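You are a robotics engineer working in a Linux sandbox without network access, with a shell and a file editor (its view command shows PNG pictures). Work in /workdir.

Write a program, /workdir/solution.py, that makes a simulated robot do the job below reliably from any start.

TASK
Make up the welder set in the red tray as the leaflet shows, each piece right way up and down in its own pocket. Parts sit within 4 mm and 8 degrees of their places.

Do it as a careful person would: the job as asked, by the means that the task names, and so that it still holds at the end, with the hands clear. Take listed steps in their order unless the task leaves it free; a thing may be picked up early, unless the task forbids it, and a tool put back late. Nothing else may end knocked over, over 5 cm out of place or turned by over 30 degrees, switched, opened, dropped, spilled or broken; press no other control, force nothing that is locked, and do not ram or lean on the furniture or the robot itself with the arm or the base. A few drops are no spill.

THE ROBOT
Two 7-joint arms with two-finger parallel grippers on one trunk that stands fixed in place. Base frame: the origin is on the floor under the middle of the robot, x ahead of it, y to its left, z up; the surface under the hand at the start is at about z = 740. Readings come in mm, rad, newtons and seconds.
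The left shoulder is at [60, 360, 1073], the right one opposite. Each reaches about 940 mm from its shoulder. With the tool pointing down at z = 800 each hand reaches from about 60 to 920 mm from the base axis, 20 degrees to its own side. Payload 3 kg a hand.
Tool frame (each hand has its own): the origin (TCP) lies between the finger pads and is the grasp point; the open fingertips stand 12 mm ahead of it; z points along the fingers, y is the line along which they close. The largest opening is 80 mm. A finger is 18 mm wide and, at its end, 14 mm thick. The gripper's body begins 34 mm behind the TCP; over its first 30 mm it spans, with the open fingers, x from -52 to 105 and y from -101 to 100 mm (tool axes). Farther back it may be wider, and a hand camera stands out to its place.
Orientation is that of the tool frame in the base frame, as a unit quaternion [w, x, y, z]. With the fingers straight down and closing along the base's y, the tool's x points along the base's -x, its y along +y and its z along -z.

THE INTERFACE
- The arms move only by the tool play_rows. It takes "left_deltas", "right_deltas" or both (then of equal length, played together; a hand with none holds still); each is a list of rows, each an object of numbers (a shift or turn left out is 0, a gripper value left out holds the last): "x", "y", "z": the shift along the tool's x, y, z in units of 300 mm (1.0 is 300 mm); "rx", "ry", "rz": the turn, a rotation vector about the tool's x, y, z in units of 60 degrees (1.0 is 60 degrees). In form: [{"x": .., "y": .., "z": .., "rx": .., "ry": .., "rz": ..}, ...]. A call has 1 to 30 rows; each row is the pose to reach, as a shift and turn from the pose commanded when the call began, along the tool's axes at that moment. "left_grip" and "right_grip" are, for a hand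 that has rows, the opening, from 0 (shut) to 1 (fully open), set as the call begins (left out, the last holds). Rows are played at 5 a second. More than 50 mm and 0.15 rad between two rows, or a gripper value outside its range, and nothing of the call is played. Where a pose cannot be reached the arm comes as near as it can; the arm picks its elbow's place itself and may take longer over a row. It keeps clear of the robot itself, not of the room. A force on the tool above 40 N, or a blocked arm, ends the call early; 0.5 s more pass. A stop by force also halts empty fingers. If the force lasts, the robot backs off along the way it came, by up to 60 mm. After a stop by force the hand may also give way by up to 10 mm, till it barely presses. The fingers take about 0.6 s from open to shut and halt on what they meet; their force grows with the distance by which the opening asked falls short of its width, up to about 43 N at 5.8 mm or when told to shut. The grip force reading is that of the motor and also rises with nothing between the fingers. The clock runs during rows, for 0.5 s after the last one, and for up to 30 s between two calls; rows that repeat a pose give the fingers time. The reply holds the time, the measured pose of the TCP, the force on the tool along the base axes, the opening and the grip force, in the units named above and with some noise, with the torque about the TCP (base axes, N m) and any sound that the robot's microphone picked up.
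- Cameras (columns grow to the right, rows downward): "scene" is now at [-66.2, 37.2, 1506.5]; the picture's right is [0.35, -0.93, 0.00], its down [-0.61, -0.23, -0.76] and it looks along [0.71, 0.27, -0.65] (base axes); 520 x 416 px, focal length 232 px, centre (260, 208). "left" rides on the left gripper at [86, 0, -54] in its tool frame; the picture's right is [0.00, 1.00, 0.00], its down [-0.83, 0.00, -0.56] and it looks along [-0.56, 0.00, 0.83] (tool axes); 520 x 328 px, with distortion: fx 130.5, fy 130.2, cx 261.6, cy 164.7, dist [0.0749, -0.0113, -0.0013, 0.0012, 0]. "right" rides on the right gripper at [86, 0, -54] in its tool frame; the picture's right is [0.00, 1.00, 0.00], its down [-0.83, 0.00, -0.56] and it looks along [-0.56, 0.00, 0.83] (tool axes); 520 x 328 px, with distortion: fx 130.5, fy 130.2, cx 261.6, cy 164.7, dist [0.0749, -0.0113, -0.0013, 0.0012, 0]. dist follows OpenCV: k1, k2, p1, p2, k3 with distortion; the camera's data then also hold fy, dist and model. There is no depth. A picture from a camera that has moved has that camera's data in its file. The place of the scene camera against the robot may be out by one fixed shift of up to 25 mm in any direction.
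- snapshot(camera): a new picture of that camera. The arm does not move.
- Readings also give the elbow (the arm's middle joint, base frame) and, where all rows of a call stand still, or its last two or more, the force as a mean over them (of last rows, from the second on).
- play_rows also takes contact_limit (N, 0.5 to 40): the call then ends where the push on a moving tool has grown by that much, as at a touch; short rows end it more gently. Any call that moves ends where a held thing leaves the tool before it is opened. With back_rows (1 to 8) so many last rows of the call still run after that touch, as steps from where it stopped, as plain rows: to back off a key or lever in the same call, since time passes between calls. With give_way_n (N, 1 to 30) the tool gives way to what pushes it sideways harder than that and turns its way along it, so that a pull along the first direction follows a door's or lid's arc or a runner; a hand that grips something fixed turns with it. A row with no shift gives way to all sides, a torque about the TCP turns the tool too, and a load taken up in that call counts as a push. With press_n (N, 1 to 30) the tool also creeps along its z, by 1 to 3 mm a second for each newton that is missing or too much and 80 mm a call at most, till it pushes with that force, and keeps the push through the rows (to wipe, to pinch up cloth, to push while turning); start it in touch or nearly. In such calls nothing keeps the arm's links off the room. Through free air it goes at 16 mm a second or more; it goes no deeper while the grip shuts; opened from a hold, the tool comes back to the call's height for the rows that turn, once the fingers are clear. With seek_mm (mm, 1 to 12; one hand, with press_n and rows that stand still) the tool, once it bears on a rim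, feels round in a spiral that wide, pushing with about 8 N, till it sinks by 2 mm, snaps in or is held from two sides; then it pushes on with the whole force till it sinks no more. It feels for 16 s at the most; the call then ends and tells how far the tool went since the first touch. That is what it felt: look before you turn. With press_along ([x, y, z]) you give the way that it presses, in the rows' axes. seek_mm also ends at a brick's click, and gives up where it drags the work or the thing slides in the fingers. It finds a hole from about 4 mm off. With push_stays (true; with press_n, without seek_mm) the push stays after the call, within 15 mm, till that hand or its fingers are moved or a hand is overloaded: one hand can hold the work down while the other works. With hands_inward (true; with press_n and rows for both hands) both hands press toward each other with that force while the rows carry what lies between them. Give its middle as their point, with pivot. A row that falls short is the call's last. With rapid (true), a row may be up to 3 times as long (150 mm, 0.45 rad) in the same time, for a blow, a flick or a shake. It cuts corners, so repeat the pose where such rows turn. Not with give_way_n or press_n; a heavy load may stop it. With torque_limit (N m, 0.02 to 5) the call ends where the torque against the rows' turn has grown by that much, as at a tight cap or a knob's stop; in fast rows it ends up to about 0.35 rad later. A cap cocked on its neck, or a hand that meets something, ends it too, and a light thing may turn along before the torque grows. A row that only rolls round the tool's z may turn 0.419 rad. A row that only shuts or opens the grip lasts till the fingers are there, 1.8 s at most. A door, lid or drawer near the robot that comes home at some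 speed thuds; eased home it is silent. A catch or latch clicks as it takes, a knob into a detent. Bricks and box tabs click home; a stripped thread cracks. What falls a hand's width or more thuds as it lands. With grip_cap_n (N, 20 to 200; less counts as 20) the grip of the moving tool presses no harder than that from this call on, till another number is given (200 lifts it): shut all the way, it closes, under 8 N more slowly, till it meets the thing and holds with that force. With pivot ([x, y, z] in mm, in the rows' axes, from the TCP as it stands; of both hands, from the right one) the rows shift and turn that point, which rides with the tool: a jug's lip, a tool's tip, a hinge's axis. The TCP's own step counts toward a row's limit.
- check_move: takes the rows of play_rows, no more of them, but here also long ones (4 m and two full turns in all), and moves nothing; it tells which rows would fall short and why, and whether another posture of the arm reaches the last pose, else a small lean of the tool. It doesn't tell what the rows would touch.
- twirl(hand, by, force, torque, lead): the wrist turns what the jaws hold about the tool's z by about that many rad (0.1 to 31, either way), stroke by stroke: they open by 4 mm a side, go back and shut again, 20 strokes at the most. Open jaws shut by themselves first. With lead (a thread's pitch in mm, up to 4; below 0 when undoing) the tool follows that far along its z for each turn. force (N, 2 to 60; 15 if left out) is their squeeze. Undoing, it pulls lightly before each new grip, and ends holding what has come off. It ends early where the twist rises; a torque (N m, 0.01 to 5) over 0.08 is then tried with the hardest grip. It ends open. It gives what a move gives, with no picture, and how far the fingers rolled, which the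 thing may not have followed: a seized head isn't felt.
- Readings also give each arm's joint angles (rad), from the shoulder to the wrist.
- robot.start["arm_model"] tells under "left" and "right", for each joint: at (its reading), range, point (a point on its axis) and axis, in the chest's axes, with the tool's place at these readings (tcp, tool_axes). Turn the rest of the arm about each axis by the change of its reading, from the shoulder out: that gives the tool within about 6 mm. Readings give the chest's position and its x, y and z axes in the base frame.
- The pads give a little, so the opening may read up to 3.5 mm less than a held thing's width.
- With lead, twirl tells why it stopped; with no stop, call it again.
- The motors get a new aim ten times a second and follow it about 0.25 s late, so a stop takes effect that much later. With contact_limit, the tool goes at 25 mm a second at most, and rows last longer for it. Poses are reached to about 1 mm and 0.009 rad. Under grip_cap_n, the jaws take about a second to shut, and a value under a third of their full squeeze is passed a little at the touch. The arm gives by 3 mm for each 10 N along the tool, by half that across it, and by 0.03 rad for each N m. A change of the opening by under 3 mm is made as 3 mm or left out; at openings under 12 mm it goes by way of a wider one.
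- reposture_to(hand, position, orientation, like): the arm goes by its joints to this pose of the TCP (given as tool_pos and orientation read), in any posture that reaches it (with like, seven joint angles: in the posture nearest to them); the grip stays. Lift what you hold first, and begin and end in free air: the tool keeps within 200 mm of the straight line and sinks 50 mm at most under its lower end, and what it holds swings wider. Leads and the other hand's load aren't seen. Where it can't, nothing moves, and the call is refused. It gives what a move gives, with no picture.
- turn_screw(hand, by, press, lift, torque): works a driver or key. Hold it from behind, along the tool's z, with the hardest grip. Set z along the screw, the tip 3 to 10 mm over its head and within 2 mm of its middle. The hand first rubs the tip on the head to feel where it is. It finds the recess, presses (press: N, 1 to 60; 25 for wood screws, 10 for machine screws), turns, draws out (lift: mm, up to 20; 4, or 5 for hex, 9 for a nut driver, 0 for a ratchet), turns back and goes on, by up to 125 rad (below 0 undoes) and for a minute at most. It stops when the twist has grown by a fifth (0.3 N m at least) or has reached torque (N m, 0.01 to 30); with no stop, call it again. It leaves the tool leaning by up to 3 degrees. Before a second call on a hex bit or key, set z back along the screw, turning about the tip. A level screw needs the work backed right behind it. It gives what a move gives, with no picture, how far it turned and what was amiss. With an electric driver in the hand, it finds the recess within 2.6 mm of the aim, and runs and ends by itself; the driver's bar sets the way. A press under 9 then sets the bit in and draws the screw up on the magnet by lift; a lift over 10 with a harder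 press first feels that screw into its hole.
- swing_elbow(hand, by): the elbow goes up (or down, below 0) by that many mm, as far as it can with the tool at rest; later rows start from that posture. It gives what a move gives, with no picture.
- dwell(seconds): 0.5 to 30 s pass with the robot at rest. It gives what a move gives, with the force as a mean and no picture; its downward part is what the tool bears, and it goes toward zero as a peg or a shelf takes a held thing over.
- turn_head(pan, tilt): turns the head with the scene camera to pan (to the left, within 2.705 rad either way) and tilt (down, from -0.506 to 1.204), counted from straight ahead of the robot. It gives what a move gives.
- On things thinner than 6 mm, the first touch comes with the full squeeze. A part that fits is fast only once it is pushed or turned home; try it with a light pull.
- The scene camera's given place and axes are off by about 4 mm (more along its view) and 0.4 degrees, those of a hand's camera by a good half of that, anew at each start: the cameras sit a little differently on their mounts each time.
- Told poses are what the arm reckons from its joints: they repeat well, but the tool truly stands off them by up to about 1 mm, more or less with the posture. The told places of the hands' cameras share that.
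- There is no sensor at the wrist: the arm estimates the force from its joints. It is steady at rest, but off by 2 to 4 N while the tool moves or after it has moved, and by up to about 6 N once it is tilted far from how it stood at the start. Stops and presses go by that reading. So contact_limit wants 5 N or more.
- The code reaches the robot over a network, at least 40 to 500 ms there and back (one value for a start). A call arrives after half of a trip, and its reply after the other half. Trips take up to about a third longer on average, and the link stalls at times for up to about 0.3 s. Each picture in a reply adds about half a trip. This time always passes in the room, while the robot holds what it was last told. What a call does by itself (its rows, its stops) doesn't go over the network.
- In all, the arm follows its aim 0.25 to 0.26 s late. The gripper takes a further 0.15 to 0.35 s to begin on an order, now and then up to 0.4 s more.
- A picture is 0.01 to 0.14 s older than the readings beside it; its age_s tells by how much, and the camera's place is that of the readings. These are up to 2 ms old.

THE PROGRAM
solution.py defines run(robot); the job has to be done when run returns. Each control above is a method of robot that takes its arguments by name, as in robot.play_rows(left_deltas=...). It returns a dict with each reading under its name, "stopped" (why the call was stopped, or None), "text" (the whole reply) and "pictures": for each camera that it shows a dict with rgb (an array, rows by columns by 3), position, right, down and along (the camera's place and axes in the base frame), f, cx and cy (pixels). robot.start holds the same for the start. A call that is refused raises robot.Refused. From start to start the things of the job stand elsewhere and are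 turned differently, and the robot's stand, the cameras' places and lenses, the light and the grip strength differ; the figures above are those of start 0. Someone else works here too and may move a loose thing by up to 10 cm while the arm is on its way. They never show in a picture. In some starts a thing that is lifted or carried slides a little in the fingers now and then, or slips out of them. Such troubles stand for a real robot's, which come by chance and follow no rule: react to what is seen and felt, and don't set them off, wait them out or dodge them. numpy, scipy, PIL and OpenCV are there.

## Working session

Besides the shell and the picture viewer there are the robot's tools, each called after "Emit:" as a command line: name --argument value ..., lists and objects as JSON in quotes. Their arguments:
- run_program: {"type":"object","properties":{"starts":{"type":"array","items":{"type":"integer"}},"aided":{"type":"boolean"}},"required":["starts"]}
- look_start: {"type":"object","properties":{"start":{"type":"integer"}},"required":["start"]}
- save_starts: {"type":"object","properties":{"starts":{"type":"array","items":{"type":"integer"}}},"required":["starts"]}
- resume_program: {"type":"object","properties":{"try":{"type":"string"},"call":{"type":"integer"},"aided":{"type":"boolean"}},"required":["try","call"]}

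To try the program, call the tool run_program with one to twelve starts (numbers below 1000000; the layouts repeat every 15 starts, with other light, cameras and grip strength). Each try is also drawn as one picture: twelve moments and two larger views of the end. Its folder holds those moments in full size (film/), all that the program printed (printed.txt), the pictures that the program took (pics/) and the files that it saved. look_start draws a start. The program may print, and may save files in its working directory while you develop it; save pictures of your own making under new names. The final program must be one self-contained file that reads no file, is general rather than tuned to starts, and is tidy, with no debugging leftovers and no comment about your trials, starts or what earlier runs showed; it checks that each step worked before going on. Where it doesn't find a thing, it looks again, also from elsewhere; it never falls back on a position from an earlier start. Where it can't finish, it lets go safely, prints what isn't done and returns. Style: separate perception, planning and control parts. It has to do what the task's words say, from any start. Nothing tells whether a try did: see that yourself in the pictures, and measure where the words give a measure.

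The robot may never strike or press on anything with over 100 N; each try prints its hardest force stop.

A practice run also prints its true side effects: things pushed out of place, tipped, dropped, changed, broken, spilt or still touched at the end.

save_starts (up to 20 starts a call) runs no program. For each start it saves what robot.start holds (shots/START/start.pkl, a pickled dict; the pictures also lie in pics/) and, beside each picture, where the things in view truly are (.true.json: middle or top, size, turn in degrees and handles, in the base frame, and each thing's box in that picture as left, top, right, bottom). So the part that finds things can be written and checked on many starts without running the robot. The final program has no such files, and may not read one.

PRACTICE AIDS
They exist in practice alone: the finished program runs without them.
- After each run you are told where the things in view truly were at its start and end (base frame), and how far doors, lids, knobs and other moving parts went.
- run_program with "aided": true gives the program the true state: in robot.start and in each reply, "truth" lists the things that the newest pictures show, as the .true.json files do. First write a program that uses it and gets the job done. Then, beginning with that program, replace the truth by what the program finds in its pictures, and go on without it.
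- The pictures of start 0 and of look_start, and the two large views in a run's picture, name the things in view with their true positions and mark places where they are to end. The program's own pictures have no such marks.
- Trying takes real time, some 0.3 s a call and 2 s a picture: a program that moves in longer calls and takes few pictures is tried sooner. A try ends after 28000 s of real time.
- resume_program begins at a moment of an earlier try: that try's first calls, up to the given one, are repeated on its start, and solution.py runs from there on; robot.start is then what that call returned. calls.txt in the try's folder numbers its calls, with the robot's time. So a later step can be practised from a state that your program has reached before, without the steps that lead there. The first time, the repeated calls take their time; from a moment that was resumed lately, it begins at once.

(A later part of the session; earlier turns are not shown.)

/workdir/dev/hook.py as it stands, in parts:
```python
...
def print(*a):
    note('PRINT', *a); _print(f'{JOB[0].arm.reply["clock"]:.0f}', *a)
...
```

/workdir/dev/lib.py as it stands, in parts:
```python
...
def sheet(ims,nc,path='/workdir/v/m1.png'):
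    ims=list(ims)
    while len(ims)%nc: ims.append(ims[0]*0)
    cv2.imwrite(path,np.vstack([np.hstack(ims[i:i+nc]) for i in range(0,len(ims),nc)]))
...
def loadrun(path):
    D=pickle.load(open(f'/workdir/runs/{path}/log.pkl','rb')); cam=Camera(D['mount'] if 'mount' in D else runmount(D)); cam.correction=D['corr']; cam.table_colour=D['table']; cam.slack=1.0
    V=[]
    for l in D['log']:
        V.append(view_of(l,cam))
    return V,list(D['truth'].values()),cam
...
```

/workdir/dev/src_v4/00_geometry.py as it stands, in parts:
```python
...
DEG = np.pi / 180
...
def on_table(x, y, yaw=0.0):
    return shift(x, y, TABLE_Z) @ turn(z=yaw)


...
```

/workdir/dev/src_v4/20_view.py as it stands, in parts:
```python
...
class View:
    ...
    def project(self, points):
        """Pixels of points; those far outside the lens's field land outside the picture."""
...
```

```bash
cd /workdir; cat src/20_view.py src/27_check.py
```

```text
# ======================================================================================
# Perception, 1: pictures, and fitting a shape's edges to them
# ======================================================================================

COLOURS = ("paper", "table", "red", "green", "blue", "yellow", "dark")


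def told_pose(picture):
    axes = np.array([picture[axis] for axis in ("right", "down", "along")], float).T
    return posed(Rotation.from_matrix(axes).as_matrix(), np.array(picture["position"]))


class Camera:
    """What is learnt about the hand camera while the program runs."""

    def __init__(self, mount):
        self.mount = mount              # its told pose in the tool's frame
        self.correction = np.eye(4)     # from its told pose to its true one
        self.slack = 6.0                # how far that may still be out
        self.table_colour = np.ones(3)


@lru_cache(maxsize=2)
def pixel_rays(rows, columns, focal, centre, distortion):
    """The direction in the camera's axes along which each pixel looks."""
    pixels = np.mgrid[:columns, :rows].T.reshape(-1, 1, 2).astype(float)
    matrix = np.array([(focal[0], 0, centre[0]), (0, focal[1], centre[1]), (0, 0, 1)])
    flat = cv2.undistortPoints(pixels, matrix, np.array(distortion)).reshape(rows, columns, 2)
    return np.dstack([flat, np.ones((rows, columns))]).astype(np.float32)


class View:
    """One picture of the hand camera, with the pose and opening of the hand."""

    def __init__(self, picture, camera, opening):
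        self.camera, self.opening = camera, opening
        self.rgb = cv2.GaussianBlur(np.asarray(picture["rgb"], np.float32), (0, 0), 0.6)
        self.focal = (picture["f"], picture.get("fy", picture["f"]))
        self.centre = (picture["cx"] - 0.5, picture["cy"] - 0.5)
        self.distortion = tuple(picture.get("dist", np.zeros(5)))
        self.told = told_pose(picture)
        self.tool = self.told @ inverse(camera.mount)

    @property
    def pose(self):
        return self.told @ self.camera.correction

    @property
    def rays(self):
        return pixel_rays(*self.rgb.shape[:2], self.focal, self.centre, self.distortion)

    @cached_property
    def clear(self):
        """The pixels that are off the picture's border and do not show the gripper."""
        mount = self.camera.mount @ self.camera.correction
        rays = self.rays @ mount[:3, :3].T
        slopes = rays[..., 1:] / np.minimum(rays[..., :1], -1e-3)
        margin = 1.5 + self.camera.slack
        hidden = np.zeros(rays.shape[:2], bool)
        for x in (9.0, 3.0, -3.0, -9.0):
            y, z = np.moveaxis(mount[1:3, 3] + slopes * (x - mount[0, 3]), -1, 0)
            outward = abs(y) - self.opening / 2
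            thickness = 14 + 12 * np.clip((-z - 4) / 17, 0, 1)
            hidden |= (z < 11 + margin) & (outward > -margin) & (outward < thickness + margin)
            hidden |= z < -32 + margin
        return np.pad(~hidden[4:-4, 4:-4], 4)

    @cached_property
    def labels(self):
        """For each pixel the number of its colour in COLOURS, or -1 where it is not clear."""
        red, green, blue = np.moveaxis((self.rgb + 2) / self.camera.table_colour, -1, 0)
        tests = {
            "red": red > 1.6 * green,
            "green": (green > 1.8 * red) & (green > 1.2 * blue),
            "blue": (blue > 2.4 * red) & (blue > 0.5),
            "yellow": (green > 1.7 * blue) & (green > 0.5),
            "dark": (green < 0.33) | ((green < 0.85) & (blue > 1.17 * red)),
            "table": (abs(np.log(blue / red) - 0.02) < 0.24) & (abs(np.log(green / red)) < 0.16),
        }
        labels = np.select(list(tests.values()), [COLOURS.index(name) for name in tests], 0)
        return np.where(self.clear, labels, -1).astype(np.int8)

    @cached_property
    def bare(self):
        """The pixels that surely show the table."""
        return ndimage.binary_erosion(self.labels == COLOURS.index("table"), np.ones((3, 3)))

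    def forget_masks(self):
        for name in ("clear", "labels", "bare"):
            self.__dict__.pop(name, None)

    def project(self, points):
        """Pixels of points; those far outside the lens's field land outside the picture."""
        local = apply(inverse(self.pose), points)
        x, y = (local[:, :2] / np.maximum(local[:, 2:], 1e-3)).T
        k1, k2, p1, p2, k3 = self.distortion
        r2 = np.minimum(x * x + y * y, 5.0)
        gain = 1 + r2 * (k1 + r2 * (k2 + r2 * k3))
        bent = np.c_[x * gain + 2 * p1 * x * y + p2 * (r2 + 2 * x * x),
                     y * gain + 2 * p2 * x * y + p1 * (r2 + 2 * y * y)]
        return np.where(r2[:, None] < 5.0, bent * self.focal + self.centre, -1e3)

    def read(self, image, points):
        """An image's values at the pixels nearest to points."""
        last = np.array(image.shape[1::-1]) - 1
        columns, rows = np.clip(self.project(points) + 0.5, 0, last).astype(int).T
        return image[rows, columns]

    def colours(self, pixels):
        """White-balanced colours at pixels; the table is about (1, 1, 1)."""
        rows, columns = pixels[..., 1], pixels[..., 0]
        planes = [ndimage.map_coordinates(self.rgb[..., k], [rows, columns], order=1,
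                                          mode="nearest") for k in range(3)]
        return np.stack(planes, -1) / self.camera.table_colour

    def sees(self, points, covers=(), backdrops=True):
        """Which points are in the picture, clear of the gripper and of the given bodies.

        Bodies behind the points count too, unless `backdrops` is false.
        """
        seen = self.read(self.clear, points)
        for body in covers:
            if seen.any() and bounds_meet(self, points, body):
                hidden = self.overlaps(points, body, 1.5)
                seen &= ~(hidden & (backdrops | (self.ranges(points) > self.ranges(body).min())))
        return seen

    def cover(self, bodies):
        """The pixels within the silhouettes of convex bodies."""
        mask = np.zeros(self.rgb.shape[:2], np.uint8)
        for body in bodies:
            if len(body) < 20:
                body = np.vstack([body + share * (body - other) for other in body
                                  for share in (-0.1, -0.3, -0.5)])
            pixels = self.project(body)
            pixels = pixels[pixels[:, 0] > -999].round().astype(np.int32)
            if len(pixels):
                cv2.fillConvexPoly(mask, cv2.convexHull(pixels), 1)
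        return mask > 0

    def ranges(self, points):
        return np.linalg.norm(points - self.pose[:3, 3], axis=1)

    def flatten(self, points):
        """Central projection onto a level plane, where silhouettes are easy to find."""
        rays = points - self.pose[:3, 3]
        drop = np.maximum(-rays[:, 2:], 5.0)
        return rays[:, :2] / drop, drop[:, 0]

    def silhouette(self, body):
        """Indices of a convex body's corners along its silhouette, anticlockwise from above."""
        return cv2.convexHull(self.flatten(body)[0].astype(np.float32), returnPoints=False)[:, 0]

    def overlaps(self, points, body, margin):
        """Which points lie within the margin of a convex body's silhouette."""
        corners = self.flatten(body)[0][self.silhouette(body)]
        sides = np.roll(corners, -1, axis=0) - corners
        normals = sides[:, ::-1] * (1, -1) / (np.linalg.norm(sides, axis=1)[:, None] + 1e-12)
        flat, drop = self.flatten(points)
        beyond = flat @ normals.T - np.sum(corners * normals, axis=1)
        return beyond.max(axis=1, initial=-np.inf) * drop < margin


@dataclass
class Edges:
    """Edge measurements along a shape's outline."""
    points: np.ndarray      # on the shape
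    slopes: np.ndarray      # pixels that the edge moves outward for each mm a point moves
    misses: np.ndarray      # pixels that the picture's edge lies further out
    found: np.ndarray       # whether the picture has an edge there at all


def outline_points(view, outline, pose):
    """Points along an outline's silhouette, and the direction it runs in at each."""
    bodies = [apply(pose, body) for body in outline.bodies]
    eye = view.pose[:3, 3]
    points, tangents = [], []
    for body in bodies:
        corners = body[view.silhouette(body)]
        sides = np.roll(corners, -1, axis=0) - corners
        marks = np.r_[0, np.cumsum(np.linalg.norm(np.cross(sides, eye - corners), axis=1)
                                   / np.sum((eye - corners) ** 2, axis=1))] * view.focal[0]
        count = int(np.clip(marks[-1] / 2.0, 10, 250))
        places = (np.arange(count) + 0.5) * marks[-1] / count
        side = np.searchsorted(marks, places) - 1
        share = (places - marks[side]) / (marks[side + 1] - marks[side])
        along = corners[side] + sides[side] * share[:, None]
        keep = np.ones(count, bool)
        for other in bodies:
            if other is not body and bounds_meet(view, body, other):
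                keep &= ~view.overlaps(along, other, 0.5)
        if outline.facing is not None:
            sight = eye - along
            keep &= sight @ (pose[:3, :3] @ outline.facing) > 0.3 * np.linalg.norm(sight, axis=1)
        points.append(along[keep])
        tangents.append(sides[side][keep])
    tangents = np.vstack(tangents)
    return np.vstack(points), tangents / np.linalg.norm(tangents, axis=1)[:, None]


def bounds_meet(view, a, b):
    a, b = view.flatten(a)[0], view.flatten(b)[0]
    return np.all(a.min(axis=0) <= b.max(axis=0)) and np.all(b.min(axis=0) <= a.max(axis=0))


def measure_edges(view, shape, pose, reach, covers=(), floor=-np.inf):
    """Looks for each outline of a shape within `reach` pixels of where the pose puts it."""
    places = np.arange(-reach - 0.5, reach + 0.51, 0.5)
    offsets = places[1:-1]
    parts = []
    for outline in shape.outlines:
        points, tangents = outline_points(view, outline, pose)
        seen = view.sees(points, covers, outline.facing is None) & (points[:, 2] > floor)
        for body in shape.others:
            seen[seen] = ~view.overlaps(points[seen], apply(pose, body), 0.0)
        points, tangents = points[seen], tangents[seen]
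        pixels = view.project(points)
        jacobian = np.stack([view.project(points + 0.01 * axis) - pixels
                             for axis in np.eye(3)], axis=2) / 0.01
        along = np.einsum("nij,nj->ni", jacobian, tangents)
        normals = along[:, ::-1] * (-1, 1) / (np.linalg.norm(along, axis=1)[:, None] + 1e-12)
        profiles = view.colours(pixels[:, None] + normals[:, None] * places[:, None])
        profiles = np.max([profiles @ mix for mix in CONTRAST[outline.colour]], axis=0)
        rise = profiles[:, 2:] - profiles[:, :-2]
        peaks = (rise[:, 1:-1] >= rise[:, :-2]) & (rise[:, 1:-1] > rise[:, 2:])
        merit = peaks * rise[:, 1:-1] * np.exp(-0.5 * (offsets[1:-1] / reach) ** 2)
        best = merit.argmax(axis=1) + 1
        before, peak, after = (rise[np.arange(len(best)), best + k] for k in (-1, 0, 1))
        fine = np.clip(0.25 * (after - before) / np.maximum(2 * peak - before - after, 1e-6),
                       -0.25, 0.25)
        parts.append((points, np.einsum("ni,nij->nj", normals, jacobian), offsets[best] + fine,
                      merit.max(axis=1) > 0.035))
    return Edges(*(np.concatenate(column) for column in zip(*parts)))


def edge_equations(edges, frame):
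    """How each edge moves when its point moves by a twist in the axes of a frame."""
    levers = edges.points - frame[:3, 3]
    return np.c_[edges.slopes @ frame[:3, :3], np.cross(levers, edges.slopes) @ frame[:3, :3]]


def solve_robustly(equations, misses, spread, offset, scale):
    """The step that best closes the misses, with outliers played down and a prior."""
    change = np.zeros(len(spread))
    prior = 1 / np.maximum(spread, 1e-7) ** 2
    for _ in range(5):
        weights = 1 / (1 + ((misses - equations @ change) / scale) ** 2)
        weighted = equations.T * weights
        change = np.linalg.solve(weighted @ equations + np.diag(prior),
                                 weighted @ misses - prior * offset)
    return change


@dataclass
class Fit:
    pose: np.ndarray
    score: float        # the share of the outline in view that has an edge right on it
    count: int          # of outline points in view


LYING_FLAT = np.array([30, 30, 0, 0, 0, 0.5])


def fit_shape(shape, views, pose, spread=LYING_FLAT, reach=6.0, frame=None, covers=(),
              floor=-np.inf):
    """Moves a shape, by twists in the axes of `frame`, until its edges meet the pictures'.

    `spread` tells how far each of the six may go; the frame is level and at the shape
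    unless given.
    """
    frame = shift(*pose[:3, 3]) if frame is None else frame
    twist, fitted = np.zeros(6), pose
    for span in np.geomspace(reach, 2.0, 3).round().tolist() + [2.0, 2.0]:
        edges = [measure_edges(view, shape, fitted, span, covers, floor) for view in views]
        moved = shift(*frame[:3, :3] @ twist[:3]) @ frame
        equations = np.vstack([edge_equations(e, moved)[e.found] for e in edges])
        misses = np.concatenate([e.misses[e.found] for e in edges])
        change = solve_robustly(equations, misses, spread, twist, span / 5)
        twist += change
        fitted = frame @ step(twist) @ inverse(frame) @ pose
    count = sum(len(e.found) for e in edges)
    score = np.sum(np.exp(-0.5 * ((misses - equations @ change) / 0.6) ** 2)) / max(count, 1)
    return Fit(fitted, score, count)


def colour_share(views, piece, pose, covers, floor=-np.inf):
    """How much of what the views should show of a piece above a floor has its colour."""
    bodies = [apply(pose, body).clip((-np.inf, -np.inf, floor))
              for body in piece.shape.outlines[0].bodies]
    labels = np.concatenate([
        view.labels[ndimage.binary_erosion(view.cover(bodies)) & view.clear & ~view.cover(covers)]
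        for view in views])
    return np.sum(labels == COLOURS.index(piece.colour)) / max(len(labels), 1)


def calibrate(camera, views, tray, covers=()):
    """Finds the camera's true place on the hand from views of the tray; gives the tray's pose."""
    spread = np.array([5, 5, 5, 0.01, 0.01, 0.01, 30, 30, 0.4, 0, 0, 0.5])
    for span in (5.0, 3.0, 2.0, 2.0):
        edges = [measure_edges(view, TRAY, tray, span, covers) for view in views]
        equations = np.vstack([
            np.c_[-edge_equations(e, view.pose), edge_equations(e, tray)][e.found]
            for e, view in zip(edges, views)])
        misses = np.concatenate([e.misses[e.found] for e in edges])
        offset = np.r_[twist_of(camera.correction), 0, 0, tray[2, 3] - TABLE_Z, 0, 0, 0]
        change = solve_robustly(equations, misses, spread, offset, span / 5)
        camera.correction = camera.correction @ step(change[:6])
        tray = tray @ step(change[6:])
    camera.slack = 1.0
    for view in views:
        view.forget_masks()
    return tray


# ======================================================================================
# Perception, 4: close looks that check a step
# ======================================================================================

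def refit(view, piece, pose, covers, reach=8.0):
    """Fits a piece that rests as before, but may have been pushed along."""
    spread = LYING_FLAT * (1, 1, 1, 1, 1, not piece.is_round)
    return fit_shape(piece.shape, [view], pose, spread, reach, covers=covers)


def held_pose(view, piece, pose, covers):
    """A gripped piece's pose in the tool's frame, or None if the view does not show it there.

    Seen from so near and at a slant, it looks half a millimetre further off than it is.
    """
    fit = refit(view, piece, pose, covers, 4.0)
    return shift(x=0.5) @ inverse(view.tool) @ fit.pose if fit.score > 0.25 else None


def identify(world, view, piece):
    """The loose piece that fits best where this one is thought to stand, and its fit."""
    pose, covers = world.loose[piece], world.bodies(piece)
    fits = {other: refit(view, other, pose, covers) for other in world.loose
            if other.kind == piece.kind}
    return max(fits.items(), key=lambda item: item[1].score + 0.15 * (item[0] is piece))


def has_gone(view, piece, pose):
    """Whether the view shows bare table where a piece should be."""
    cores = [0.6 * body[::2] + 0.4 * body.mean(axis=0) for body in piece.shape.outlines[0].bodies]
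    points = apply(pose, np.vstack(cores))
    points = points[view.sees(points) & (view.ranges(points) < 330)]
    return len(points) > 5 and view.read(view.bare, points).mean() > 0.45


def notice_changes(world, views):
    for piece, pose in list(world.loose.items()):
        if any(has_gone(view, piece, pose) for view in views):
            world.lose(piece, pose[:3, 3])


def follow_tray(world, views, covers=()):
    """Finds where the tray has slid or been moved to; tells whether the views showed it."""
    fit = fit_shape(TRAY, views, world.tray, reach=4.0, covers=world.bodies() + list(covers))
    if fit.count < 100:
        return False
    pose = fit.pose if fit.score > 0.33 else find_tray(views, world.table, 0.33)
    if pose is not None:
        world.tray = pose
    return pose is not None


def is_seated(world, views, piece):
    """Whether the views show a piece in its pocket, and better right down than on the rim."""
    pose, covers, rim = seat(piece, world.tray), world.bodies(piece), world.table + TRAY_TOP
    if colour_share(views, piece, pose, covers, rim) < 0.3:
        return False
    spread = np.array([1, 1, 0.7, 0.012, 0.1 if piece.kind == "marker" else 0.012, 0.01])
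    down, *perched = [fit_shape(piece.shape, views, way, spread, 3.0, way, covers, rim + 1)
                      for way in [pose] + [pose @ perch for perch in perches(piece)]]
    return down.score > max(0.43, 0.05 + max(fit.score for fit in perched))


def surface_points(view, piece, held):
    """The points of a held piece that the view shows, in the tool's frame."""
    bodies = [apply(held, body) for body in piece.shape.outlines[0].bodies]
    mask = view.cover([apply(view.tool, body) for body in bodies])
    eye = inverse(view.tool) @ view.pose
    rays = view.rays[ndimage.binary_erosion(mask & view.clear)] @ eye[:3, :3].T
    rays = rays[::len(rays) // 1200 + 1]
    depths = np.min([pierce(body, eye[None, :3, 3], rays) for body in bodies], axis=0)
    return eye[:3, 3] + (rays * depths[:, None])[np.isfinite(depths)]


def texture(view, piece, point_sets):
    """The fine pattern of light and dark at each set of points, as a unit vector."""
    mix = CONTRAST[piece.colour][0]
    image = np.float32(view.rgb / view.camera.table_colour @ mix)
    relief = np.tanh((image - cv2.GaussianBlur(image, (0, 0), 2.0)) / 0.05)
    pixels = np.float32([view.project(points) for points in point_sets])
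    values = cv2.remap(relief, pixels, None, cv2.INTER_LINEAR)
    values -= values.mean(axis=1, keepdims=True)
    return values / (np.linalg.norm(values, axis=1, keepdims=True) + 1e-9)


def slide_between(before, after, piece, held):
    """How a held piece has sunk and swung between the pads, in the tool's frame; None if not."""
    points = surface_points(before, piece, held)
    pattern = texture(before, piece, [apply(before.tool, points)])[0]
    sags, swings = np.array(list(product(np.arange(0, 15, 0.5), np.arange(-24, 25, 2) * DEG))).T
    slides = [shift(*-sag * after.tool[2, :3]) @ turn(y=swing) for sag, swing in zip(sags, swings)]
    matches = texture(after, piece, [apply(after.tool @ way, points) for way in slides]) @ pattern
    best = np.argmax(matches - 0.1 * (sags > 1) - 0.13 * (swings != 0) - 0.2 * abs(swings))
    return slides[best] if sags[best] > 1 or swings[best] else None
```

```bash
cd /workdir; cat src/25_find.py; cat dev/hook.py; cat dev/inject.py; cat dev/t_end.py
```

```text
# ======================================================================================
# Perception, 2: finding things, and mapping what else stands on the table
# ======================================================================================

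CELL = 3.0
GRID_ORIGIN = np.array([150.0, -330.0])
GRID_SHAPE = (300, 490)
GRID = GRID_ORIGIN + CELL * np.stack(np.indices(GRID_SHAPE), -1)
TALLEST = 280.0


def cells_of(points):
    """Indices into the table's grid."""
    cells = np.clip((points[:, :2] - GRID_ORIGIN) / CELL + 0.5, 0, np.array(GRID_SHAPE) - 1)
    return tuple(cells.astype(int).T)


def footprint(bodies, origin=GRID_ORIGIN, size=GRID_SHAPE):
    """The cells under convex bodies."""
    mask = np.zeros(size, np.uint8)
    for body in bodies:
        corners = ((body[:, :2] - origin) / CELL * 16)[:, ::-1].round().astype(np.int32)
        cv2.fillConvexPoly(mask, cv2.convexHull(corners), 1, shift=4)
    return mask > 0


def widen(mask, by):
    return cv2.distanceTransform(np.uint8(~mask), cv2.DIST_L2, 5) * CELL <= by


def table_colour(views):
    """The commonest colour in front of the arm."""
    points = np.array([(x, y, TABLE_Z) for x in range(300, 760, 10) for y in range(0, 900, 10)])
    return np.median(np.vstack([view.read(view.rgb, points[view.sees(points)])
                                for view in views]), axis=0)


def evidence(views, colour, z):
    """For each cell, how well the views agree (up to 1) that there is this colour at height z.

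    It is negative where they see through to the table or the tray.
    """
    points = np.c_[GRID.reshape(-1, 2), np.full(GRID[..., 0].size, z)]
    labels = np.array([view.read(view.labels, points) for view in views])
    wanted = labels == COLOURS.index(colour)
    through = labels == COLOURS.index("table")
    if colour not in ("red", "paper"):
        through |= labels == COLOURS.index("red")
    votes = (wanted.sum(0) - 1.5 * through.sum(0)) / np.maximum((labels >= 0).sum(0), 1)
    return np.clip(votes, -0.5, 1).reshape(GRID_SHAPE).astype(np.float32)


def candidates(shape, votes, table, count):
    """The poses on the table at which a shape's footprint best matches the evidence, best first."""
    bodies = shape.outlines[0].bodies
    radius = np.hypot(*np.vstack(bodies).T[:2]).max()
    half = int(radius / CELL) + 6
    peaks = []
    for yaw in np.linspace(0, shape.period, int(shape.period * radius / 9) + 1, endpoint=False):
        inside = footprint([apply(turn(z=yaw), body) for body in bodies], -half * CELL,
                           (2 * half + 1,) * 2)
        ring = widen(inside, 13) & ~widen(inside, 3)
        pattern = np.float32(inside / inside.sum() - ring / ring.sum())
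        match = cv2.GaussianBlur(cv2.filter2D(votes.clip(0), -1, pattern), (0, 0), 1.0)
        tops = np.argwhere((match == cv2.dilate(match, np.ones((7, 7)))) & (match > 0.08))
        peaks += [(match[i, j], shift(*GRID[i, j], table) @ turn(z=yaw)) for i, j in tops]
    poses = []
    for _, pose in sorted(peaks, key=lambda peak: -peak[0]):
        if all(distance(pose, other) > max(radius / 2, 24) or angle_between(pose, other) > 0.7
               for other in poses):
            poses.append(pose)
            if len(poses) == count:
                break
    return poses


def nearest_views(views, pose, count=4):
    point = pose[None, :3, 3]
    showing = [view for view in views if view.sees(point)[0]] or views
    return sorted(showing, key=lambda view: distance(view.pose, pose))[:count]


class World:
    """What is known about the table and the things on it."""

    def __init__(self):
        self.tray = None
        self.leaflet = None
        self.loose = {}         # the pose of each piece that is found but not in its pocket
        self.lost = {}          # where each piece that has gone astray was last
        self.seated = []
        self.mishaps = []       # poses of the tool at which a step has gone wrong
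        self.clutter = np.zeros(GRID_SHAPE, np.float32)     # heights of all else
        self.front_edge = GRID_ORIGIN[0]

    @property
    def table(self):
        return self.tray[2, 3]

    def enter(self, piece, pose):
        self.lost.pop(piece, None)
        self.loose[piece] = pose
        self.clutter[widen(footprint(piece.shape.bodies_at(pose)), 15)] = 0

    def lose(self, piece, near):
        self.loose.pop(piece, None)
        self.seated = [other for other in self.seated if other is not piece]
        self.lost[piece] = np.array(near[:3])

    def tick_off(self, piece):
        self.loose.pop(piece, None)
        self.lost.pop(piece, None)
        self.seated.append(piece)

    def bodies(self, but=None):
        """Those of the leaflet and of the pieces, but for one."""
        poses = {piece: seat(piece, self.tray) for piece in self.seated} | self.loose
        bodies = [] if self.leaflet is None else LEAFLET.bodies_at(self.leaflet)
        return bodies + [body for piece, pose in poses.items() if piece is not but
                         for body in piece.shape.bodies_at(pose)]


class Relief:
    """The heights of the table, the tray with its pockets, and the known things but one."""

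    PITCH = CELL / 2
    ORIGIN = GRID_ORIGIN - PITCH / 2

    def __init__(self, world, but=None):
        self.heights = np.full(np.multiply(GRID_SHAPE, 2), world.table, np.float32)
        self.stamp(TRAY.bodies_at(world.tray)[0], np.maximum)
        for rim, depth in POCKETS:
            floor = np.vstack([rim - (0, 0, depth), rim * (1, 1, 0)])
            self.stamp(apply(world.tray, floor), lambda old, new: np.where(new > 0, new, old))
        for body in world.bodies(but):
            self.stamp(body, np.maximum)

    def stamp(self, body, merge):
        (i, j), (k, m) = self.cells(body).min(axis=0), self.cells(body).max(axis=0) + 1
        spots = self.ORIGIN + self.PITCH * np.mgrid[i:k, j:m].reshape(2, -1).T
        drops = pierce(body, np.c_[spots, np.full(len(spots), 2000.0)], -np.array([UP]))
        self.heights[i:k, j:m] = merge(self.heights[i:k, j:m], 2000 - drops.reshape(k - i, m - j))

    def cells(self, points):
        last = np.array(self.heights.shape) - 1
        return np.clip((points[..., :2] - self.ORIGIN) / self.PITCH + 0.5, 0, last).astype(int)

    def disc(self, radius):
        half = int(radius / self.PITCH)
        return np.uint8(np.hypot(*np.mgrid[-half:half + 1, -half:half + 1]) * self.PITCH <= radius)


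def find_tray(views, table, least_score):
    poses = candidates(TRAY, evidence(views, "red", table + 20), table, 4)
    fits = [fit_shape(TRAY, nearest_views(views, pose, 6), pose) for pose in poses]
    fits = [fit for fit in fits if fit.score > least_score]
    return max(fits, key=lambda fit: fit.score).pose if fits else None


def find_leaflet(views, tray):
    """The leaflet stands behind the tray and faces the robot."""
    votes = evidence(views, "paper", TABLE_Z + 12)
    votes *= np.linalg.norm(GRID - tray[:2, 3], axis=-1) < 560
    poses = candidates(LEAFLET, votes, tray[2, 3], 6)
    poses = [pose if pose[:2, 1] @ pose[:2, 3] > 0 else pose @ turn(z=np.pi) for pose in poses]
    fits = [fit_shape(LEAFLET, nearest_views(views, pose, 6), pose, reach=8) for pose in poses]
    fits = [fit for fit in fits if fit.score > 0.25 and fit.count > 200]
    return max(fits, key=lambda fit: fit.score).pose if fits else None


def sightings(world, views, pieces):
    """For each of some pieces of one kind, its fits wherever it might stand on the table."""
    covers = world.bodies()
    height = np.mean([piece.middle[2] for piece in pieces])
    votes = evidence(views, pieces[0].colour, world.table + height)
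    surrounded = ~widen(~widen(votes < -0.4, 75), 72)
    in_reach = np.linalg.norm(GRID - SHOULDER[:2], axis=-1) < 960
    votes *= surrounded & in_reach & ~footprint(covers + TRAY.bodies_at(world.tray))
    fits = {piece: [] for piece in pieces}
    for piece in pieces:
        for pose in candidates(piece.shape, votes, world.table, 2 * len(pieces) + 5):
            fit = fit_shape(piece.shape, nearest_views(views, pose), pose, covers=covers)
            fit.score *= min(1, fit.count / 40)
            fits[piece].append(fit)
    return fits


def find_pieces(world, views):
    """Enters the pieces that stand on the table; each thing seen is one piece at most."""
    for kind in ("welder", "tape", "marker", "stand", "die"):
        group = [piece for piece in PIECES if piece.kind == kind]
        spots, best = [], {}
        for row, fits in enumerate(sightings(world, views, group).values()):
            for fit in sorted(fits, key=lambda fit: -fit.score):
                if all(distance(fit.pose, spot) > 22 for spot in spots):
                    spots.append(fit.pose)
                column = np.argmin([distance(fit.pose, spot) for spot in spots])
                best.setdefault((row, column), fit)
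        scores = np.zeros((len(group), len(spots)))
        for index, fit in best.items():
            scores[index] = max(fit.score - 0.42, 0)
        for row, column in zip(*linear_sum_assignment(-scores)):
            if scores[row, column] > 0:
                world.enter(group[row], levelled(group[row], best[row, column].pose, world.table))


def shadow(view, points, z):
    """Where the lines of sight through points meet the level z."""
    eye = view.pose[:3, 3]
    return eye[:2] + view.flatten(points)[0] * (eye[2] - z)


def map_clutter(world, views):
    """Enters the heights at which no view sees through, away from the known things.

    Such a place counts if it is joined to the table or hides bare table from two views.
    """
    def solid(cells, height):
        points = np.c_[GRID[cells], np.full(cells.sum(), world.table + height)]
        found = cells.copy()
        found[cells] = ~np.any([view.read(view.bare, points) for view in views], axis=0)
        return found

    known = world.bodies() + TRAY.bodies_at(world.tray)
    unknown = ~widen(footprint(known), 15)
    standing = solid(unknown, 3)
    in_sight = [~widen(footprint([shadow(view, body, world.table) for body in known]) | standing, 9)
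                for view in views]
    heights = np.zeros(GRID_SHAPE, np.float32)
    for height in np.r_[3:40:4, 40:TALLEST:12]:
        cells = solid(unknown if height < 70 else standing, height)
        standing &= cells
        points = np.c_[GRID[cells], np.full(cells.sum(), world.table + height)]
        witnesses = np.sum([view.sees(points) & bare[cells_of(shadow(view, points, world.table))]
                            for view, bare in zip(views, in_sight)], axis=0)
        cells[cells] = witnesses >= 2
        heights[cells | standing] = height + (4 if height < 40 else 12)
    edge = np.argmax((heights == 0).mean(axis=1) > 0.4)
    heights[:edge + 8] = 0
    world.clutter, world.front_edge = ndimage.grey_opening(heights, (2, 2)), GRID[edge, 0, 0]




# ---- development logging (not part of the final build)
import pickle, sys, time, traceback
np.set_printoptions(precision=1, suppress=True, linewidth=200)
LOG, TRUTH, LINES = [], {}, []
WORD = {20: 'twenty', 25: 'twenty-five', 32: 'thirty-two', 40: 'forty'}
JOB = []
def truename(p):
    if p.kind == 'die':
        n, _, k, _ = p.name.split(); return f'{WORD[int(n)]} millimetre {k} die'
    return {'tape': 'round tape measure', 'marker': 'wax marker', 'stand': 'welder stand', 'welder': 'tested pipe welder'}[p.kind]
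def note(*a):
    t = JOB[0].arm.reply.get('clock', 0) if JOB else 0
    LINES.append(f'{t:7.1f} ' + ' '.join(str(x) for x in a))
_print = print
def print(*a):
    note('PRINT', *a); _print(f'{JOB[0].arm.reply["clock"]:.0f}', *a)
def stack():
    f = sys._getframe(2); n = []
    while f:
        if 'self' in f.f_locals and isinstance(f.f_locals['self'], Job) and f.f_code.co_name not in ('advance', 'put_down'): n.append(f.f_code.co_name)
        f = f.f_back
    return '/'.join(n[::-1][1:])
def packed(p):
    ok, b = cv2.imencode('.jpg', np.ascontiguousarray(np.asarray(p['rgb'])[..., ::-1]), [cv2.IMWRITE_JPEG_QUALITY, 97, cv2.IMWRITE_JPEG_SAMPLING_FACTOR, cv2.IMWRITE_JPEG_SAMPLING_FACTOR_444])
    return {**p, 'rgb': b.tobytes()}
class Spy:
    def __init__(s, r): s.r, s.start, s.Refused = r, r.start, r.Refused
    def __getattr__(s, name):
        def call(**k):
            r = getattr(s.r, name)(**k)
            if name == 'snapshot':
                a = JOB[0].arm; ld = JOB[0].load; w = JOB[0].world
                LOG.append(dict(tag=stack(), pic=packed(r['pictures']['left']), tool=a.pose, opening=a.opening, truth=r.get('truth'), clock=a.reply['clock'], piece=CUR[0],
                                held=ld.grasp.held if ld else None, tray=w.tray, seated=[PIECES.index(p) for p in w.seated], loose={PIECES.index(p): q for p, q in w.loose.items()},
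                                lost={PIECES.index(p): q for p, q in w.lost.items()}))
                for t in r.get('truth', []): TRUTH[t['name']] = t
                t = CUR[0] is not None and [t for t in r.get('truth', []) if t['name'] == truename(PIECES[CUR[0]])]
                note('  look', len(LOG) - 1, stack(), (t[0]['centre'], t[0]['yaw'], t[0]['tilt'], 'in tool', apply(inverse(a.pose), t[0]['centre'])) if t else '')
            elif 'left_tool_pos' in r:
                st = stances_of(measured_pose(r, 'left'))
                note('   ', name, len(k.get('left_deltas', [])), {a: b for a, b in k.items() if 'deltas' not in a}, st[:3], st[3:] / DEG, 'F', r['left_contact_force'], 'M', r['left_moment'], 'o', r['left_opening'], 'J', np.array(r['left_joint angles']), r['stopped'] or '')
            return r
        return call
CUR = [None]
def _wrap(name, show):
    f = globals()[name]
    def g(*a, **k):
        r = f(*a, **k); show(r, *a, **k); return r
    globals()[name] = g
def _fit(r, shape, views, pose, *a, **k):
    who = sys._getframe(2).f_code.co_name
    if who == '<listcomp>': who = sys._getframe(3).f_code.co_name
    if who in ('refit', 'follow_tray', 'is_seated'):
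        d = twist_of(inverse(shift(*pose[:3, 3])) @ r.pose @ inverse(pose) @ shift(*pose[:3, 3]))
        note('      fit', who, [p.name for p in PIECES if p.shape is shape], f'{r.score:.2f}', r.count, d[:3], d[3:] / DEG)
_wrap('fit_shape', _fit)
_wrap('plan_taking', lambda r, w, p, *a: r[0] and note('PLAN', p.name, f'{r[0].cost:.1f}', r[1], stances_of(r[0].tool) / (1, 1, 1, DEG, DEG, DEG), 'open', r[0].opening))
_wrap('slide_between', lambda r, *a: r is not None and note('SLIDE', twist_of(r) / (1, 1, 1, DEG, DEG, DEG)))
def _method(name, show):
    f = getattr(Job, name)
    def g(s, *a, **k):
        show(s, *a, **k); return f(s, *a, **k)
    setattr(Job, name, g)
_method('insert', lambda s, p: note('INSERT drop', round(float(p.drop), 1), 'cost', round(float(p.cost), 1)))
_method('set_down', lambda s, p: note('SETDOWN', p.goal[:3, 3], 'tilt', round(tilt_of(p.goal) / DEG), 'drop', round(float(p.drop), 1)))
_method('search', lambda s, p: note('SEARCH', p.name, s.world.lost[p]))
_wrap('find_pieces', lambda r, w, v: note('FOUND', {p.name: w.loose[p][:3, 3] if p in w.loose else None for p in PIECES}))
def _stray(r, w, v, p, spot):
    t = TRUTH.get(truename(p))
    note('STRAY', p.name, len(v), 'views', f'{r.score:.2f}/{r.count}', apply(r.pose, (p.corners.min(0) + p.corners.max(0)) / 2), 'tilt', round(tilt_of(r.pose) / DEG), 'TRUE', t and (t['centre'], t['tilt']))
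_wrap('find_stray', _stray)
_wrap('is_seated', lambda r, w, v, p: note('SEATED' if r else 'NOT SEATED', p.name, len(v)))
_put_in, _init, _run = Job.put_in, Job.__init__, run
def put_in(s, piece):
    CUR[0] = PIECES.index(piece); note('=====', piece.name); return _put_in(s, piece)
def init(s, robot): _init(s, robot); JOB[:] = [s]
Job.put_in, Job.__init__ = put_in, init
def run(robot):
    try:
        _run(Spy(robot))
    except Exception:
        _print(traceback.format_exc()[-900:]); note(traceback.format_exc())
    finally:
        c, w = JOB[0].arm.camera, JOB[0].world
        pickle.dump(dict(log=LOG[:330], mount=c.mount, corr=c.correction, table=c.table_colour, truth=TRUTH, leaflet=w.leaflet, clutter=w.clutter, front=w.front_edge), open('log.pkl', 'wb'))
        open('trace.txt', 'w').write('\n'.join(LINES))


# ---- development only: lets pieces fall on purpose, to exercise the recovery
RNG, DROPPED = [], set()
_insert = Job.insert
def insert(s, placing):
    if not RNG: RNG.append(np.random.default_rng(int(abs(s.arm.robot.start['left_tool_pos'][0] * 1000 + s.arm.robot.start['right_tool_pos'][1] * 10))))
    rng, p, arm, w = RNG[0], s.load.piece, s.arm, s.world
    if p not in DROPPED:
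        DROPPED.add(p)
        if rng.random() < CHANCE.get(p.kind, 0.5):
            tool = s.load.tool_for(placing.goal)
            back = (arm.aim[:3, 3] - tool[:3, 3]) * (1, 1, 0); far = np.linalg.norm(back); back /= far
            tilted = rng.random() < 0.3 and p.kind != 'welder'
            d = min(rng.choice([rng.uniform(8, 30), rng.uniform(30, 170)]) + 120 * tilted, far)
            s.carry(shift(*back * (d + 15)) @ tool)
            if tilted:
                arm.rise(45); st = stances_of(arm.aim)
                st[4:] = (0, 48 * DEG) if p.kind != 'stand' else (35 * DEG, 0)
                arm.glide(st)
            note('INJECT', p.name, 'tilted' * int(tilted), 'short by', round(d), 'height', round(float(s.load.pose_at(arm.aim)[2, 3] - w.table)))
            wide, arm.hold = arm.hold + 14, None
            arm.play([shift(*-back * k * 8) @ arm.aim for k in (1, 2, 3)], wide)
            raise Setback('INJECTED drop')
    return _insert(s, placing)
CHANCE = {'welder': 0.6, 'stand': 0.8, 'marker': 0.7, 'tape': 0.7}
Job.insert = insert
_say = _print
_print = lambda *a: None if 'INJECTED' in str(a) else _say(*a)
_whole = run
def run(robot):
    _whole(robot)
    raise SystemError('development build with deliberate drops')
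from lib import *
for d in sorted(glob.glob(f'/workdir/runs/{sys.argv[1]}_start*')):
    T=pickle.load(open(d+'/log.pkl','rb'))['truth']; tray=truepose(T.values(),'moulded set tray'); out=[]
    for p in PIECES:
        t=T[truename(p)]; s=seat(p,tray); cen=apply(s,(p.corners.min(0)+p.corners.max(0))/2*(p.kind=='welder',p.kind=='welder',1))
        e=np.subtract(t['centre'],cen); yaw=0 if p.is_round else abs(wrap((t['yaw']*DEG-yaw_of(s))*2*np.pi/p.shape.period))*p.shape.period/2/np.pi/DEG
        out.append((np.hypot(*e[:2]),abs(e[2]),t['tilt'],yaw))
    out=np.array(out); print(d.split('/')[-1],'max xy,z,tilt,yaw',out.max(0),[PIECES[i].name for i in out.argmax(0)])
```

```bash
cd /workdir; cat dev/lib.py; cat dev/story.sh dev/tr.sh; ls runs | tail -30; grep -n "marker" runs/031_start89/trace.txt | head -60
```

```text
import os,glob,pickle,re,sys,time
exec(''.join(open(f).read() for f in sorted(glob.glob('/workdir/src/*.py'))),globals())
np.set_printoptions(precision=2,suppress=True,linewidth=200)
MOUNT=shift(86.2,0,-54.1); MOUNT[:3,:3]=np.array([[0,1,0],[-.8265,0,-.5629],[-.5629,0,.8265]]).T
def mkview(p,cam,opening=80):
    v=View(p,cam,opening); v.raw=p['rgb']; return v
WORD={20:'twenty',25:'twenty-five',32:'thirty-two',40:'forty'}
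def truename(p):
    if p.kind=='die':
        n,_,k,_=p.name.split(); return f'{WORD[int(n)]} millimetre {k} die'
    return {'tape':'round tape measure','marker':'wax marker','stand':'welder stand','welder':'tested pipe welder'}[p.kind]
def truepose(T,name):
    t=[t for t in T if t['name']==name]
    return on_table(*t[0]['centre'][:2],t[0]['yaw']*DEG) if t else None
def draw(v,items,sc=3,covers=(),gamma=1.0,crop=None):
    im=cv2.resize((255*(v.raw[...,::-1]/255.)**gamma).astype(np.uint8),None,fx=sc,fy=sc,interpolation=cv2.INTER_CUBIC)
    for sh,po in items:
        e=measure_edges(v,sh,po,2.0,covers)
        for q,m,f in zip(v.project(e.points),e.misses,e.found):
            cv2.circle(im,tuple(int(round(a*8)) for a in (q+.5)*sc-.5),8,(255,255,0) if f and abs(m)<.7 else (0,255,255) if f else (255,0,255),-1,cv2.LINE_AA,3)
    if crop is not None:
        c=v.project(np.array([crop[0]],float))[0]; im=cv2.getRectSubPix(im,(crop[1]*sc,crop[2]*sc),tuple(map(float,c*sc)))
    return im[::-1,::-1].copy()
def sheet(ims,nc,path='/workdir/v/m1.png'):
    ims=list(ims)
    while len(ims)%nc: ims.append(ims[0]*0)
    cv2.imwrite(path,np.vstack([np.hstack(ims[i:i+nc]) for i in range(0,len(ims),nc)]))
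def runmount(D):
    t=np.median([twist_of(inverse(MOUNT)@inverse(l['tool'])@told_pose(l['pic'])) for l in D['log'] if 'tool' in l],axis=0)
    return MOUNT@step(t)
def unpack(p):
    if isinstance(p['rgb'],bytes): p={**p,'rgb':cv2.imdecode(np.frombuffer(p['rgb'],np.uint8),1)[...,::-1]}
    return p
def world_of(l,D):
    w=World(); w.tray=l['tray']; w.leaflet=D['leaflet']; w.clutter=D['clutter'].copy(); w.front_edge=D['front']; w.seated=[PIECES[i] for i in l['seated']]
    w.loose={PIECES[i]:p for i,p in l['loose'].items()}; w.lost={PIECES[i]:p for i,p in l.get('lost',{}).items()}; return w
def camera_of(D):
    cam=Camera(D['mount'] if 'mount' in D else runmount(D)); cam.correction=D['corr']; cam.table_colour=D['table']; cam.slack=1.0; return cam
def view_of(l,cam):
    p=unpack(l['pic']); v=View(p,cam,l['opening']); v.log=l; v.raw=p['rgb']; v.tag=l['tag']; v.truth=l.get('truth'); return v
def loadrun(path):
    D=pickle.load(open(f'/workdir/runs/{path}/log.pkl','rb')); cam=Camera(D['mount'] if 'mount' in D else runmount(D)); cam.correction=D['corr']; cam.table_colour=D['table']; cam.slack=1.0
    V=[]
    for l in D['log']:
        V.append(view_of(l,cam))
    return V,list(D['truth'].values()),cam
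def ortho(v,pose,z,xs,ys,sc=4,mask=True,gamma=.7):
    X,Y=np.meshgrid(np.arange(xs[0],xs[1],1/sc)+.5/sc,np.arange(ys[1],ys[0],-1/sc)-.5/sc)
    P=apply(pose,np.c_[X.ravel(),Y.ravel(),np.full(X.size,z)])
    px=v.project(P).astype(np.float32).reshape(*X.shape,2)
    im=cv2.remap((255*(v.raw[...,::-1]/255.)**gamma).astype(np.uint8),px[...,0],px[...,1],cv2.INTER_CUBIC)
    if mask: im[~v.sees(P).reshape(X.shape)]=0
    return im
def gridon(im,xs,ys,sc,st=10):
    im=im.copy()
    for x in range(int(np.ceil(xs[0]/st))*st,int(xs[1]),st):
        u=int((x-xs[0])*sc); im[:,u]=im[:,u]*.7+60; 
        if x%(2*st)==0: cv2.putText(im,str(x),(u+1,12),0,.4,(0,255,255),1)
    for y in range(int(np.ceil(ys[0]/st))*st+st*(ys[0]%st==0),int(ys[1]),st):
        u=int((ys[1]-y)*sc); im[u]=im[u]*.7+60
        if y%(2*st)==0: cv2.putText(im,str(y),(1,u-1),0,.4,(0,255,255),1)
    return im
def loadsurvey(s):
    D=pickle.load(open(glob.glob(f'/workdir/runs/00[67]_start{s}/log.pkl')[0],'rb')); log=D['log'] if isinstance(D,dict) else D
    cam=Camera(MOUNT); V=[mkview(l[2],cam) for l in log[1:7]]
    cam.table_colour=table_colour(V); return V,pickle.load(open('/workdir/dev/truths.pkl','rb'))[s],cam
PAL=np.array([(255,255,255),(110,140,160),(0,0,220),(0,200,0),(255,60,0),(0,230,230),(30,30,30),(120,0,120)],np.uint8)
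#!/bin/bash
# dev/story.sh RUN FROM TO: only the decisions and the truth of the current piece
awk -v a=$2 -v b=$3 '$1+0>=a && $1+0<=b' /workdir/runs/$1/trace.txt | grep -E "NOT SEATED|STRAY|INJECT|PRINT|PLAN|SEARCH|FOUND|SETDOWN|SLIDE|=====|INSERT|look .*(take|set_down|insert )|TRUE" | sed -e 's/put_in\///' -e 's/array//g' -e 's/  */ /g' -e "s/, 'in tool.*//" -e 's/ millimetre//g' -e 's/\.0\b//g' | cut -c1-${4:-200}
#!/bin/bash
# dev/tr.sh RUN FROM TO : condensed trace between two clock times
awk -v a=$2 -v b=$3 '$1+0>=a && $1+0<=b' /workdir/runs/$1/trace.txt | sed -e 's/play_rows/pr/' -e 's/put_in\///' -e 's/array//g' -e 's/  */ /g' -e "s/'left_grip'/g/" -e "s/'contact_limit'/cl/" -e 's/(left hand): the force on the tool changed by as much as was asked/TOUCH/' | cut -c1-${4:-230}
022_start72
022_start9
023_start15
023_start18
023_start20
023_start28
024_start15
025_start15
026_start15
027_start15
028_start15
029_start15
030_start75
030_start76
030_start77
030_start78
030_start79
030_start80
030_start81
030_start82
030_start83
030_start84
030_start85
030_start86
031_start15
031_start18
031_start28
031_start87
031_start89
031_start91
24:   65.3 FOUND {'20 mm socket die': array([660.2,  87.3, 739.8]), '25 mm socket die': array([584.7, 134.3, 739.8]), '32 mm socket die': array([808.4,  54.4, 739.8]), '40 mm socket die': array([328.3, 330.5, 739.8]), '20 mm spigot die': array([709.6,   7.6, 739.8]), '25 mm spigot die': array([515.3, 185.6, 739.8]), '32 mm spigot die': array([630.1,  22.9, 739.8]), '40 mm spigot die': array([733.4,  94.2, 739.8]), 'tape measure': array([396.8, 708.2, 739.8]), 'wax marker': array([564. , 784.6, 739.8]), 'welder stand': array([828.3, 783.3, 739.8]), 'pipe welder': array([731.5, 682.3, 739.8])}
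734: 1104.0 ===== wax marker
735: 1104.0 PLAN wax marker 0.0 True [564.  784.6 758.3 -15.3   0.    0. ] open 38
740: 1111.0       fit refit ['wax marker'] 0.83 88 [-0.3 -0.5  0. ] [-0.  -0.   0.1]
745: 1116.3       fit refit ['wax marker'] 0.84 66 [-0.1 -0.8  0. ] [-0.  -0.   0.4]
748: 1124.9 INJECT wax marker  short by 9 height 67
750: 1126.3 PRINT wax marker: INJECTED drop.
751: 1126.3 SEARCH wax marker [512.  241.3 807.4]
759: 1143.8 NOT SEATED wax marker 3
760: 1143.8 STRAY wax marker 3 views 0.82/205 [512.5 280.4 765.8] tilt 8 TRUE ([513.0, 281.0, 765.0], 151)
767: 1165.1 STRAY wax marker 6 views 0.78/389 [512.5 280.3 765.8] tilt 8 TRUE ([513.0, 281.0, 765.0], 151)
768: 1165.1 PLAN wax marker 8.5 False [525.5 280.6 778.3   1.4   0.   -0.5] open 29
786: 1200.6       fit refit ['wax marker'] 0.78 94 [ 1.3 -2.9  0. ] [-0.  0. -0.]
787: 1200.6 PLAN wax marker 0.0 True [481.3 117.1 758.3  -0.   -0.    0. ] open 38
792: 1206.1       fit refit ['wax marker'] 0.83 89 [-0.8  0.2 -0. ] [-0.  -0.   0.1]
797: 1211.5       fit refit ['wax marker'] 0.87 66 [ 0.2 -0.8  0. ] [ 0.  -0.  -0.1]
826: 1253.0       fit is_seated ['wax marker'] 0.72 142 [0.1 0.3 0.6] [-1.5  0.1  0.1]
827: 1253.0       fit is_seated ['wax marker'] 0.45 216 [ 0.  -0.7 -2.2] [-6.3 -0.1  0.1]
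828: 1253.0       fit is_seated ['wax marker'] 0.58 182 [-1.   0.2 -0.8] [-1.3  0.4 -0.1]
829: 1253.0       fit is_seated ['wax marker'] 0.52 183 [ 1.2  0.3 -0.6] [-1.2 -0.4  0.3]
830: 1253.0 SEATED wax marker 3
1102: 1617.0       fit is_seated ['wax marker'] 0.86 25 [ 0.1 -0.1  0. ] [ 1.  -0.2 -0.1]
1103: 1617.0       fit is_seated ['wax marker'] 0.17 32 [ 0.2  0.  -0. ] [-0.1  0.   0. ]
1104: 1617.0       fit is_seated ['wax marker'] 0.49 33 [-0.3  0.5 -0.3] [-3.8  0.1 -0.2]
1105: 1617.0       fit is_seated ['wax marker'] 0.41 28 [ 0.3  0.1 -0.1] [-0.6 -0.   0. ]
1106: 1617.0 SEATED wax marker 3
```

```bash
cd /workdir; sed -n 736,800p runs/031_start89/trace.txt | grep look | cut -c1-160; cat > dev/t_mark.py <<'E'
from lib import *
V,T,cam=loadrun('031_start89')
ims=[]
for i,v in enumerate(V):
    if v.log['piece']==9 and 'take' in v.tag:
        t=[t for t in v.truth if t['name']=='wax marker']
        if not t: continue
        t=t[0]; pose=on_table(*t['centre'][:2],t['yaw']*DEG)
        c=v.project(np.array([t['centre']],float))[0]
        im=cv2.resize(v.raw[...,::-1],None,fx=4,fy=4,interpolation=cv2.INTER_CUBIC)
        im=cv2.getRectSubPix(im,(400,600),tuple(map(float,c*4)))[::-1,::-1].copy()
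        cv2.putText(im,f"{i} tilt {t['tilt']}",(5,20),0,.6,(255,255,255),1)
        ims.append(im)
print(len(ims)); sheet(ims,3)
E
cd dev && python3 t_mark.py
```

```text
 1111.0   look 128 put_in/take/check_piece ([563.0, 785.0, 748.0], 75.0, 0, 'in tool', array([ 1. , -0.2, 40.1]))
 1116.3   look 129 put_in/take ([563.0, 784.0, 748.0], 75.0, 0, 'in tool', array([ 0.8, -0.1, 10.5]))
 1130.0   look 130 put_in/search/look_for_strays/look_around ([513.0, 281.0, 765.0], -84.0, 151, 'in tool', array([-31.3,  25.3, 105. ]))
 1137.0   look 131 put_in/search/look_for_strays/look_around ([513.0, 281.0, 765.0], -84.0, 151, 'in tool', array([ 34.8,  17.6, 105.1]))
 1143.8   look 132 put_in/search/look_for_strays/look_around ([513.0, 281.0, 765.0], -84.0, 151, 'in tool', array([  1. , -39.7, 104.9]))
 1151.8   look 133 put_in/search/look_for_strays/look_around ([513.0, 281.0, 765.0], -84.0, 151, 'in tool', array([-39.4,  -0.8,  84.3]))
 1158.6   look 134 put_in/search/look_for_strays/look_around ([513.0, 281.0, 765.0], -84.0, 151, 'in tool', array([-39.5,  -2.2,  84.5]))
 1165.1   look 135 put_in/search/look_for_strays/look_around ([513.0, 281.0, 765.0], -84.0, 151, 'in tool', array([-40.4,   3.7,  85.1]))
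 1180.9   look 136 put_in/take/check_piece ([513.0, 281.0, 765.0], -84.0, 151, 'in tool', array([12.9,  1.4, 47.2]))
 1186.5   look 137 put_in/take ([513.0, 281.0, 765.0], -84.0, 151, 'in tool', array([12.9,  0.8, 13. ]))
 1191.6   look 138 put_in/set_down/check_load ([481.0, 121.0, 799.0], -90.0, 152, 'in tool', array([11.9,  1.1, 13.1]))
 1200.6   look 139 put_in/set_down ([481.0, 118.0, 748.0], -90.0, 135, 'in tool', array([ 8.1, -3.1, 42.2]))
 1206.1   look 140 put_in/take/check_piece ([481.0, 118.0, 748.0], -90.0, 135, 'in tool', array([-0.2,  0.9, 40.2]))
 1211.5   look 141 put_in/take ([481.0, 118.0, 748.0], -90.0, 135, 'in tool', array([-0.5,  0.4, 10.3]))
6
```

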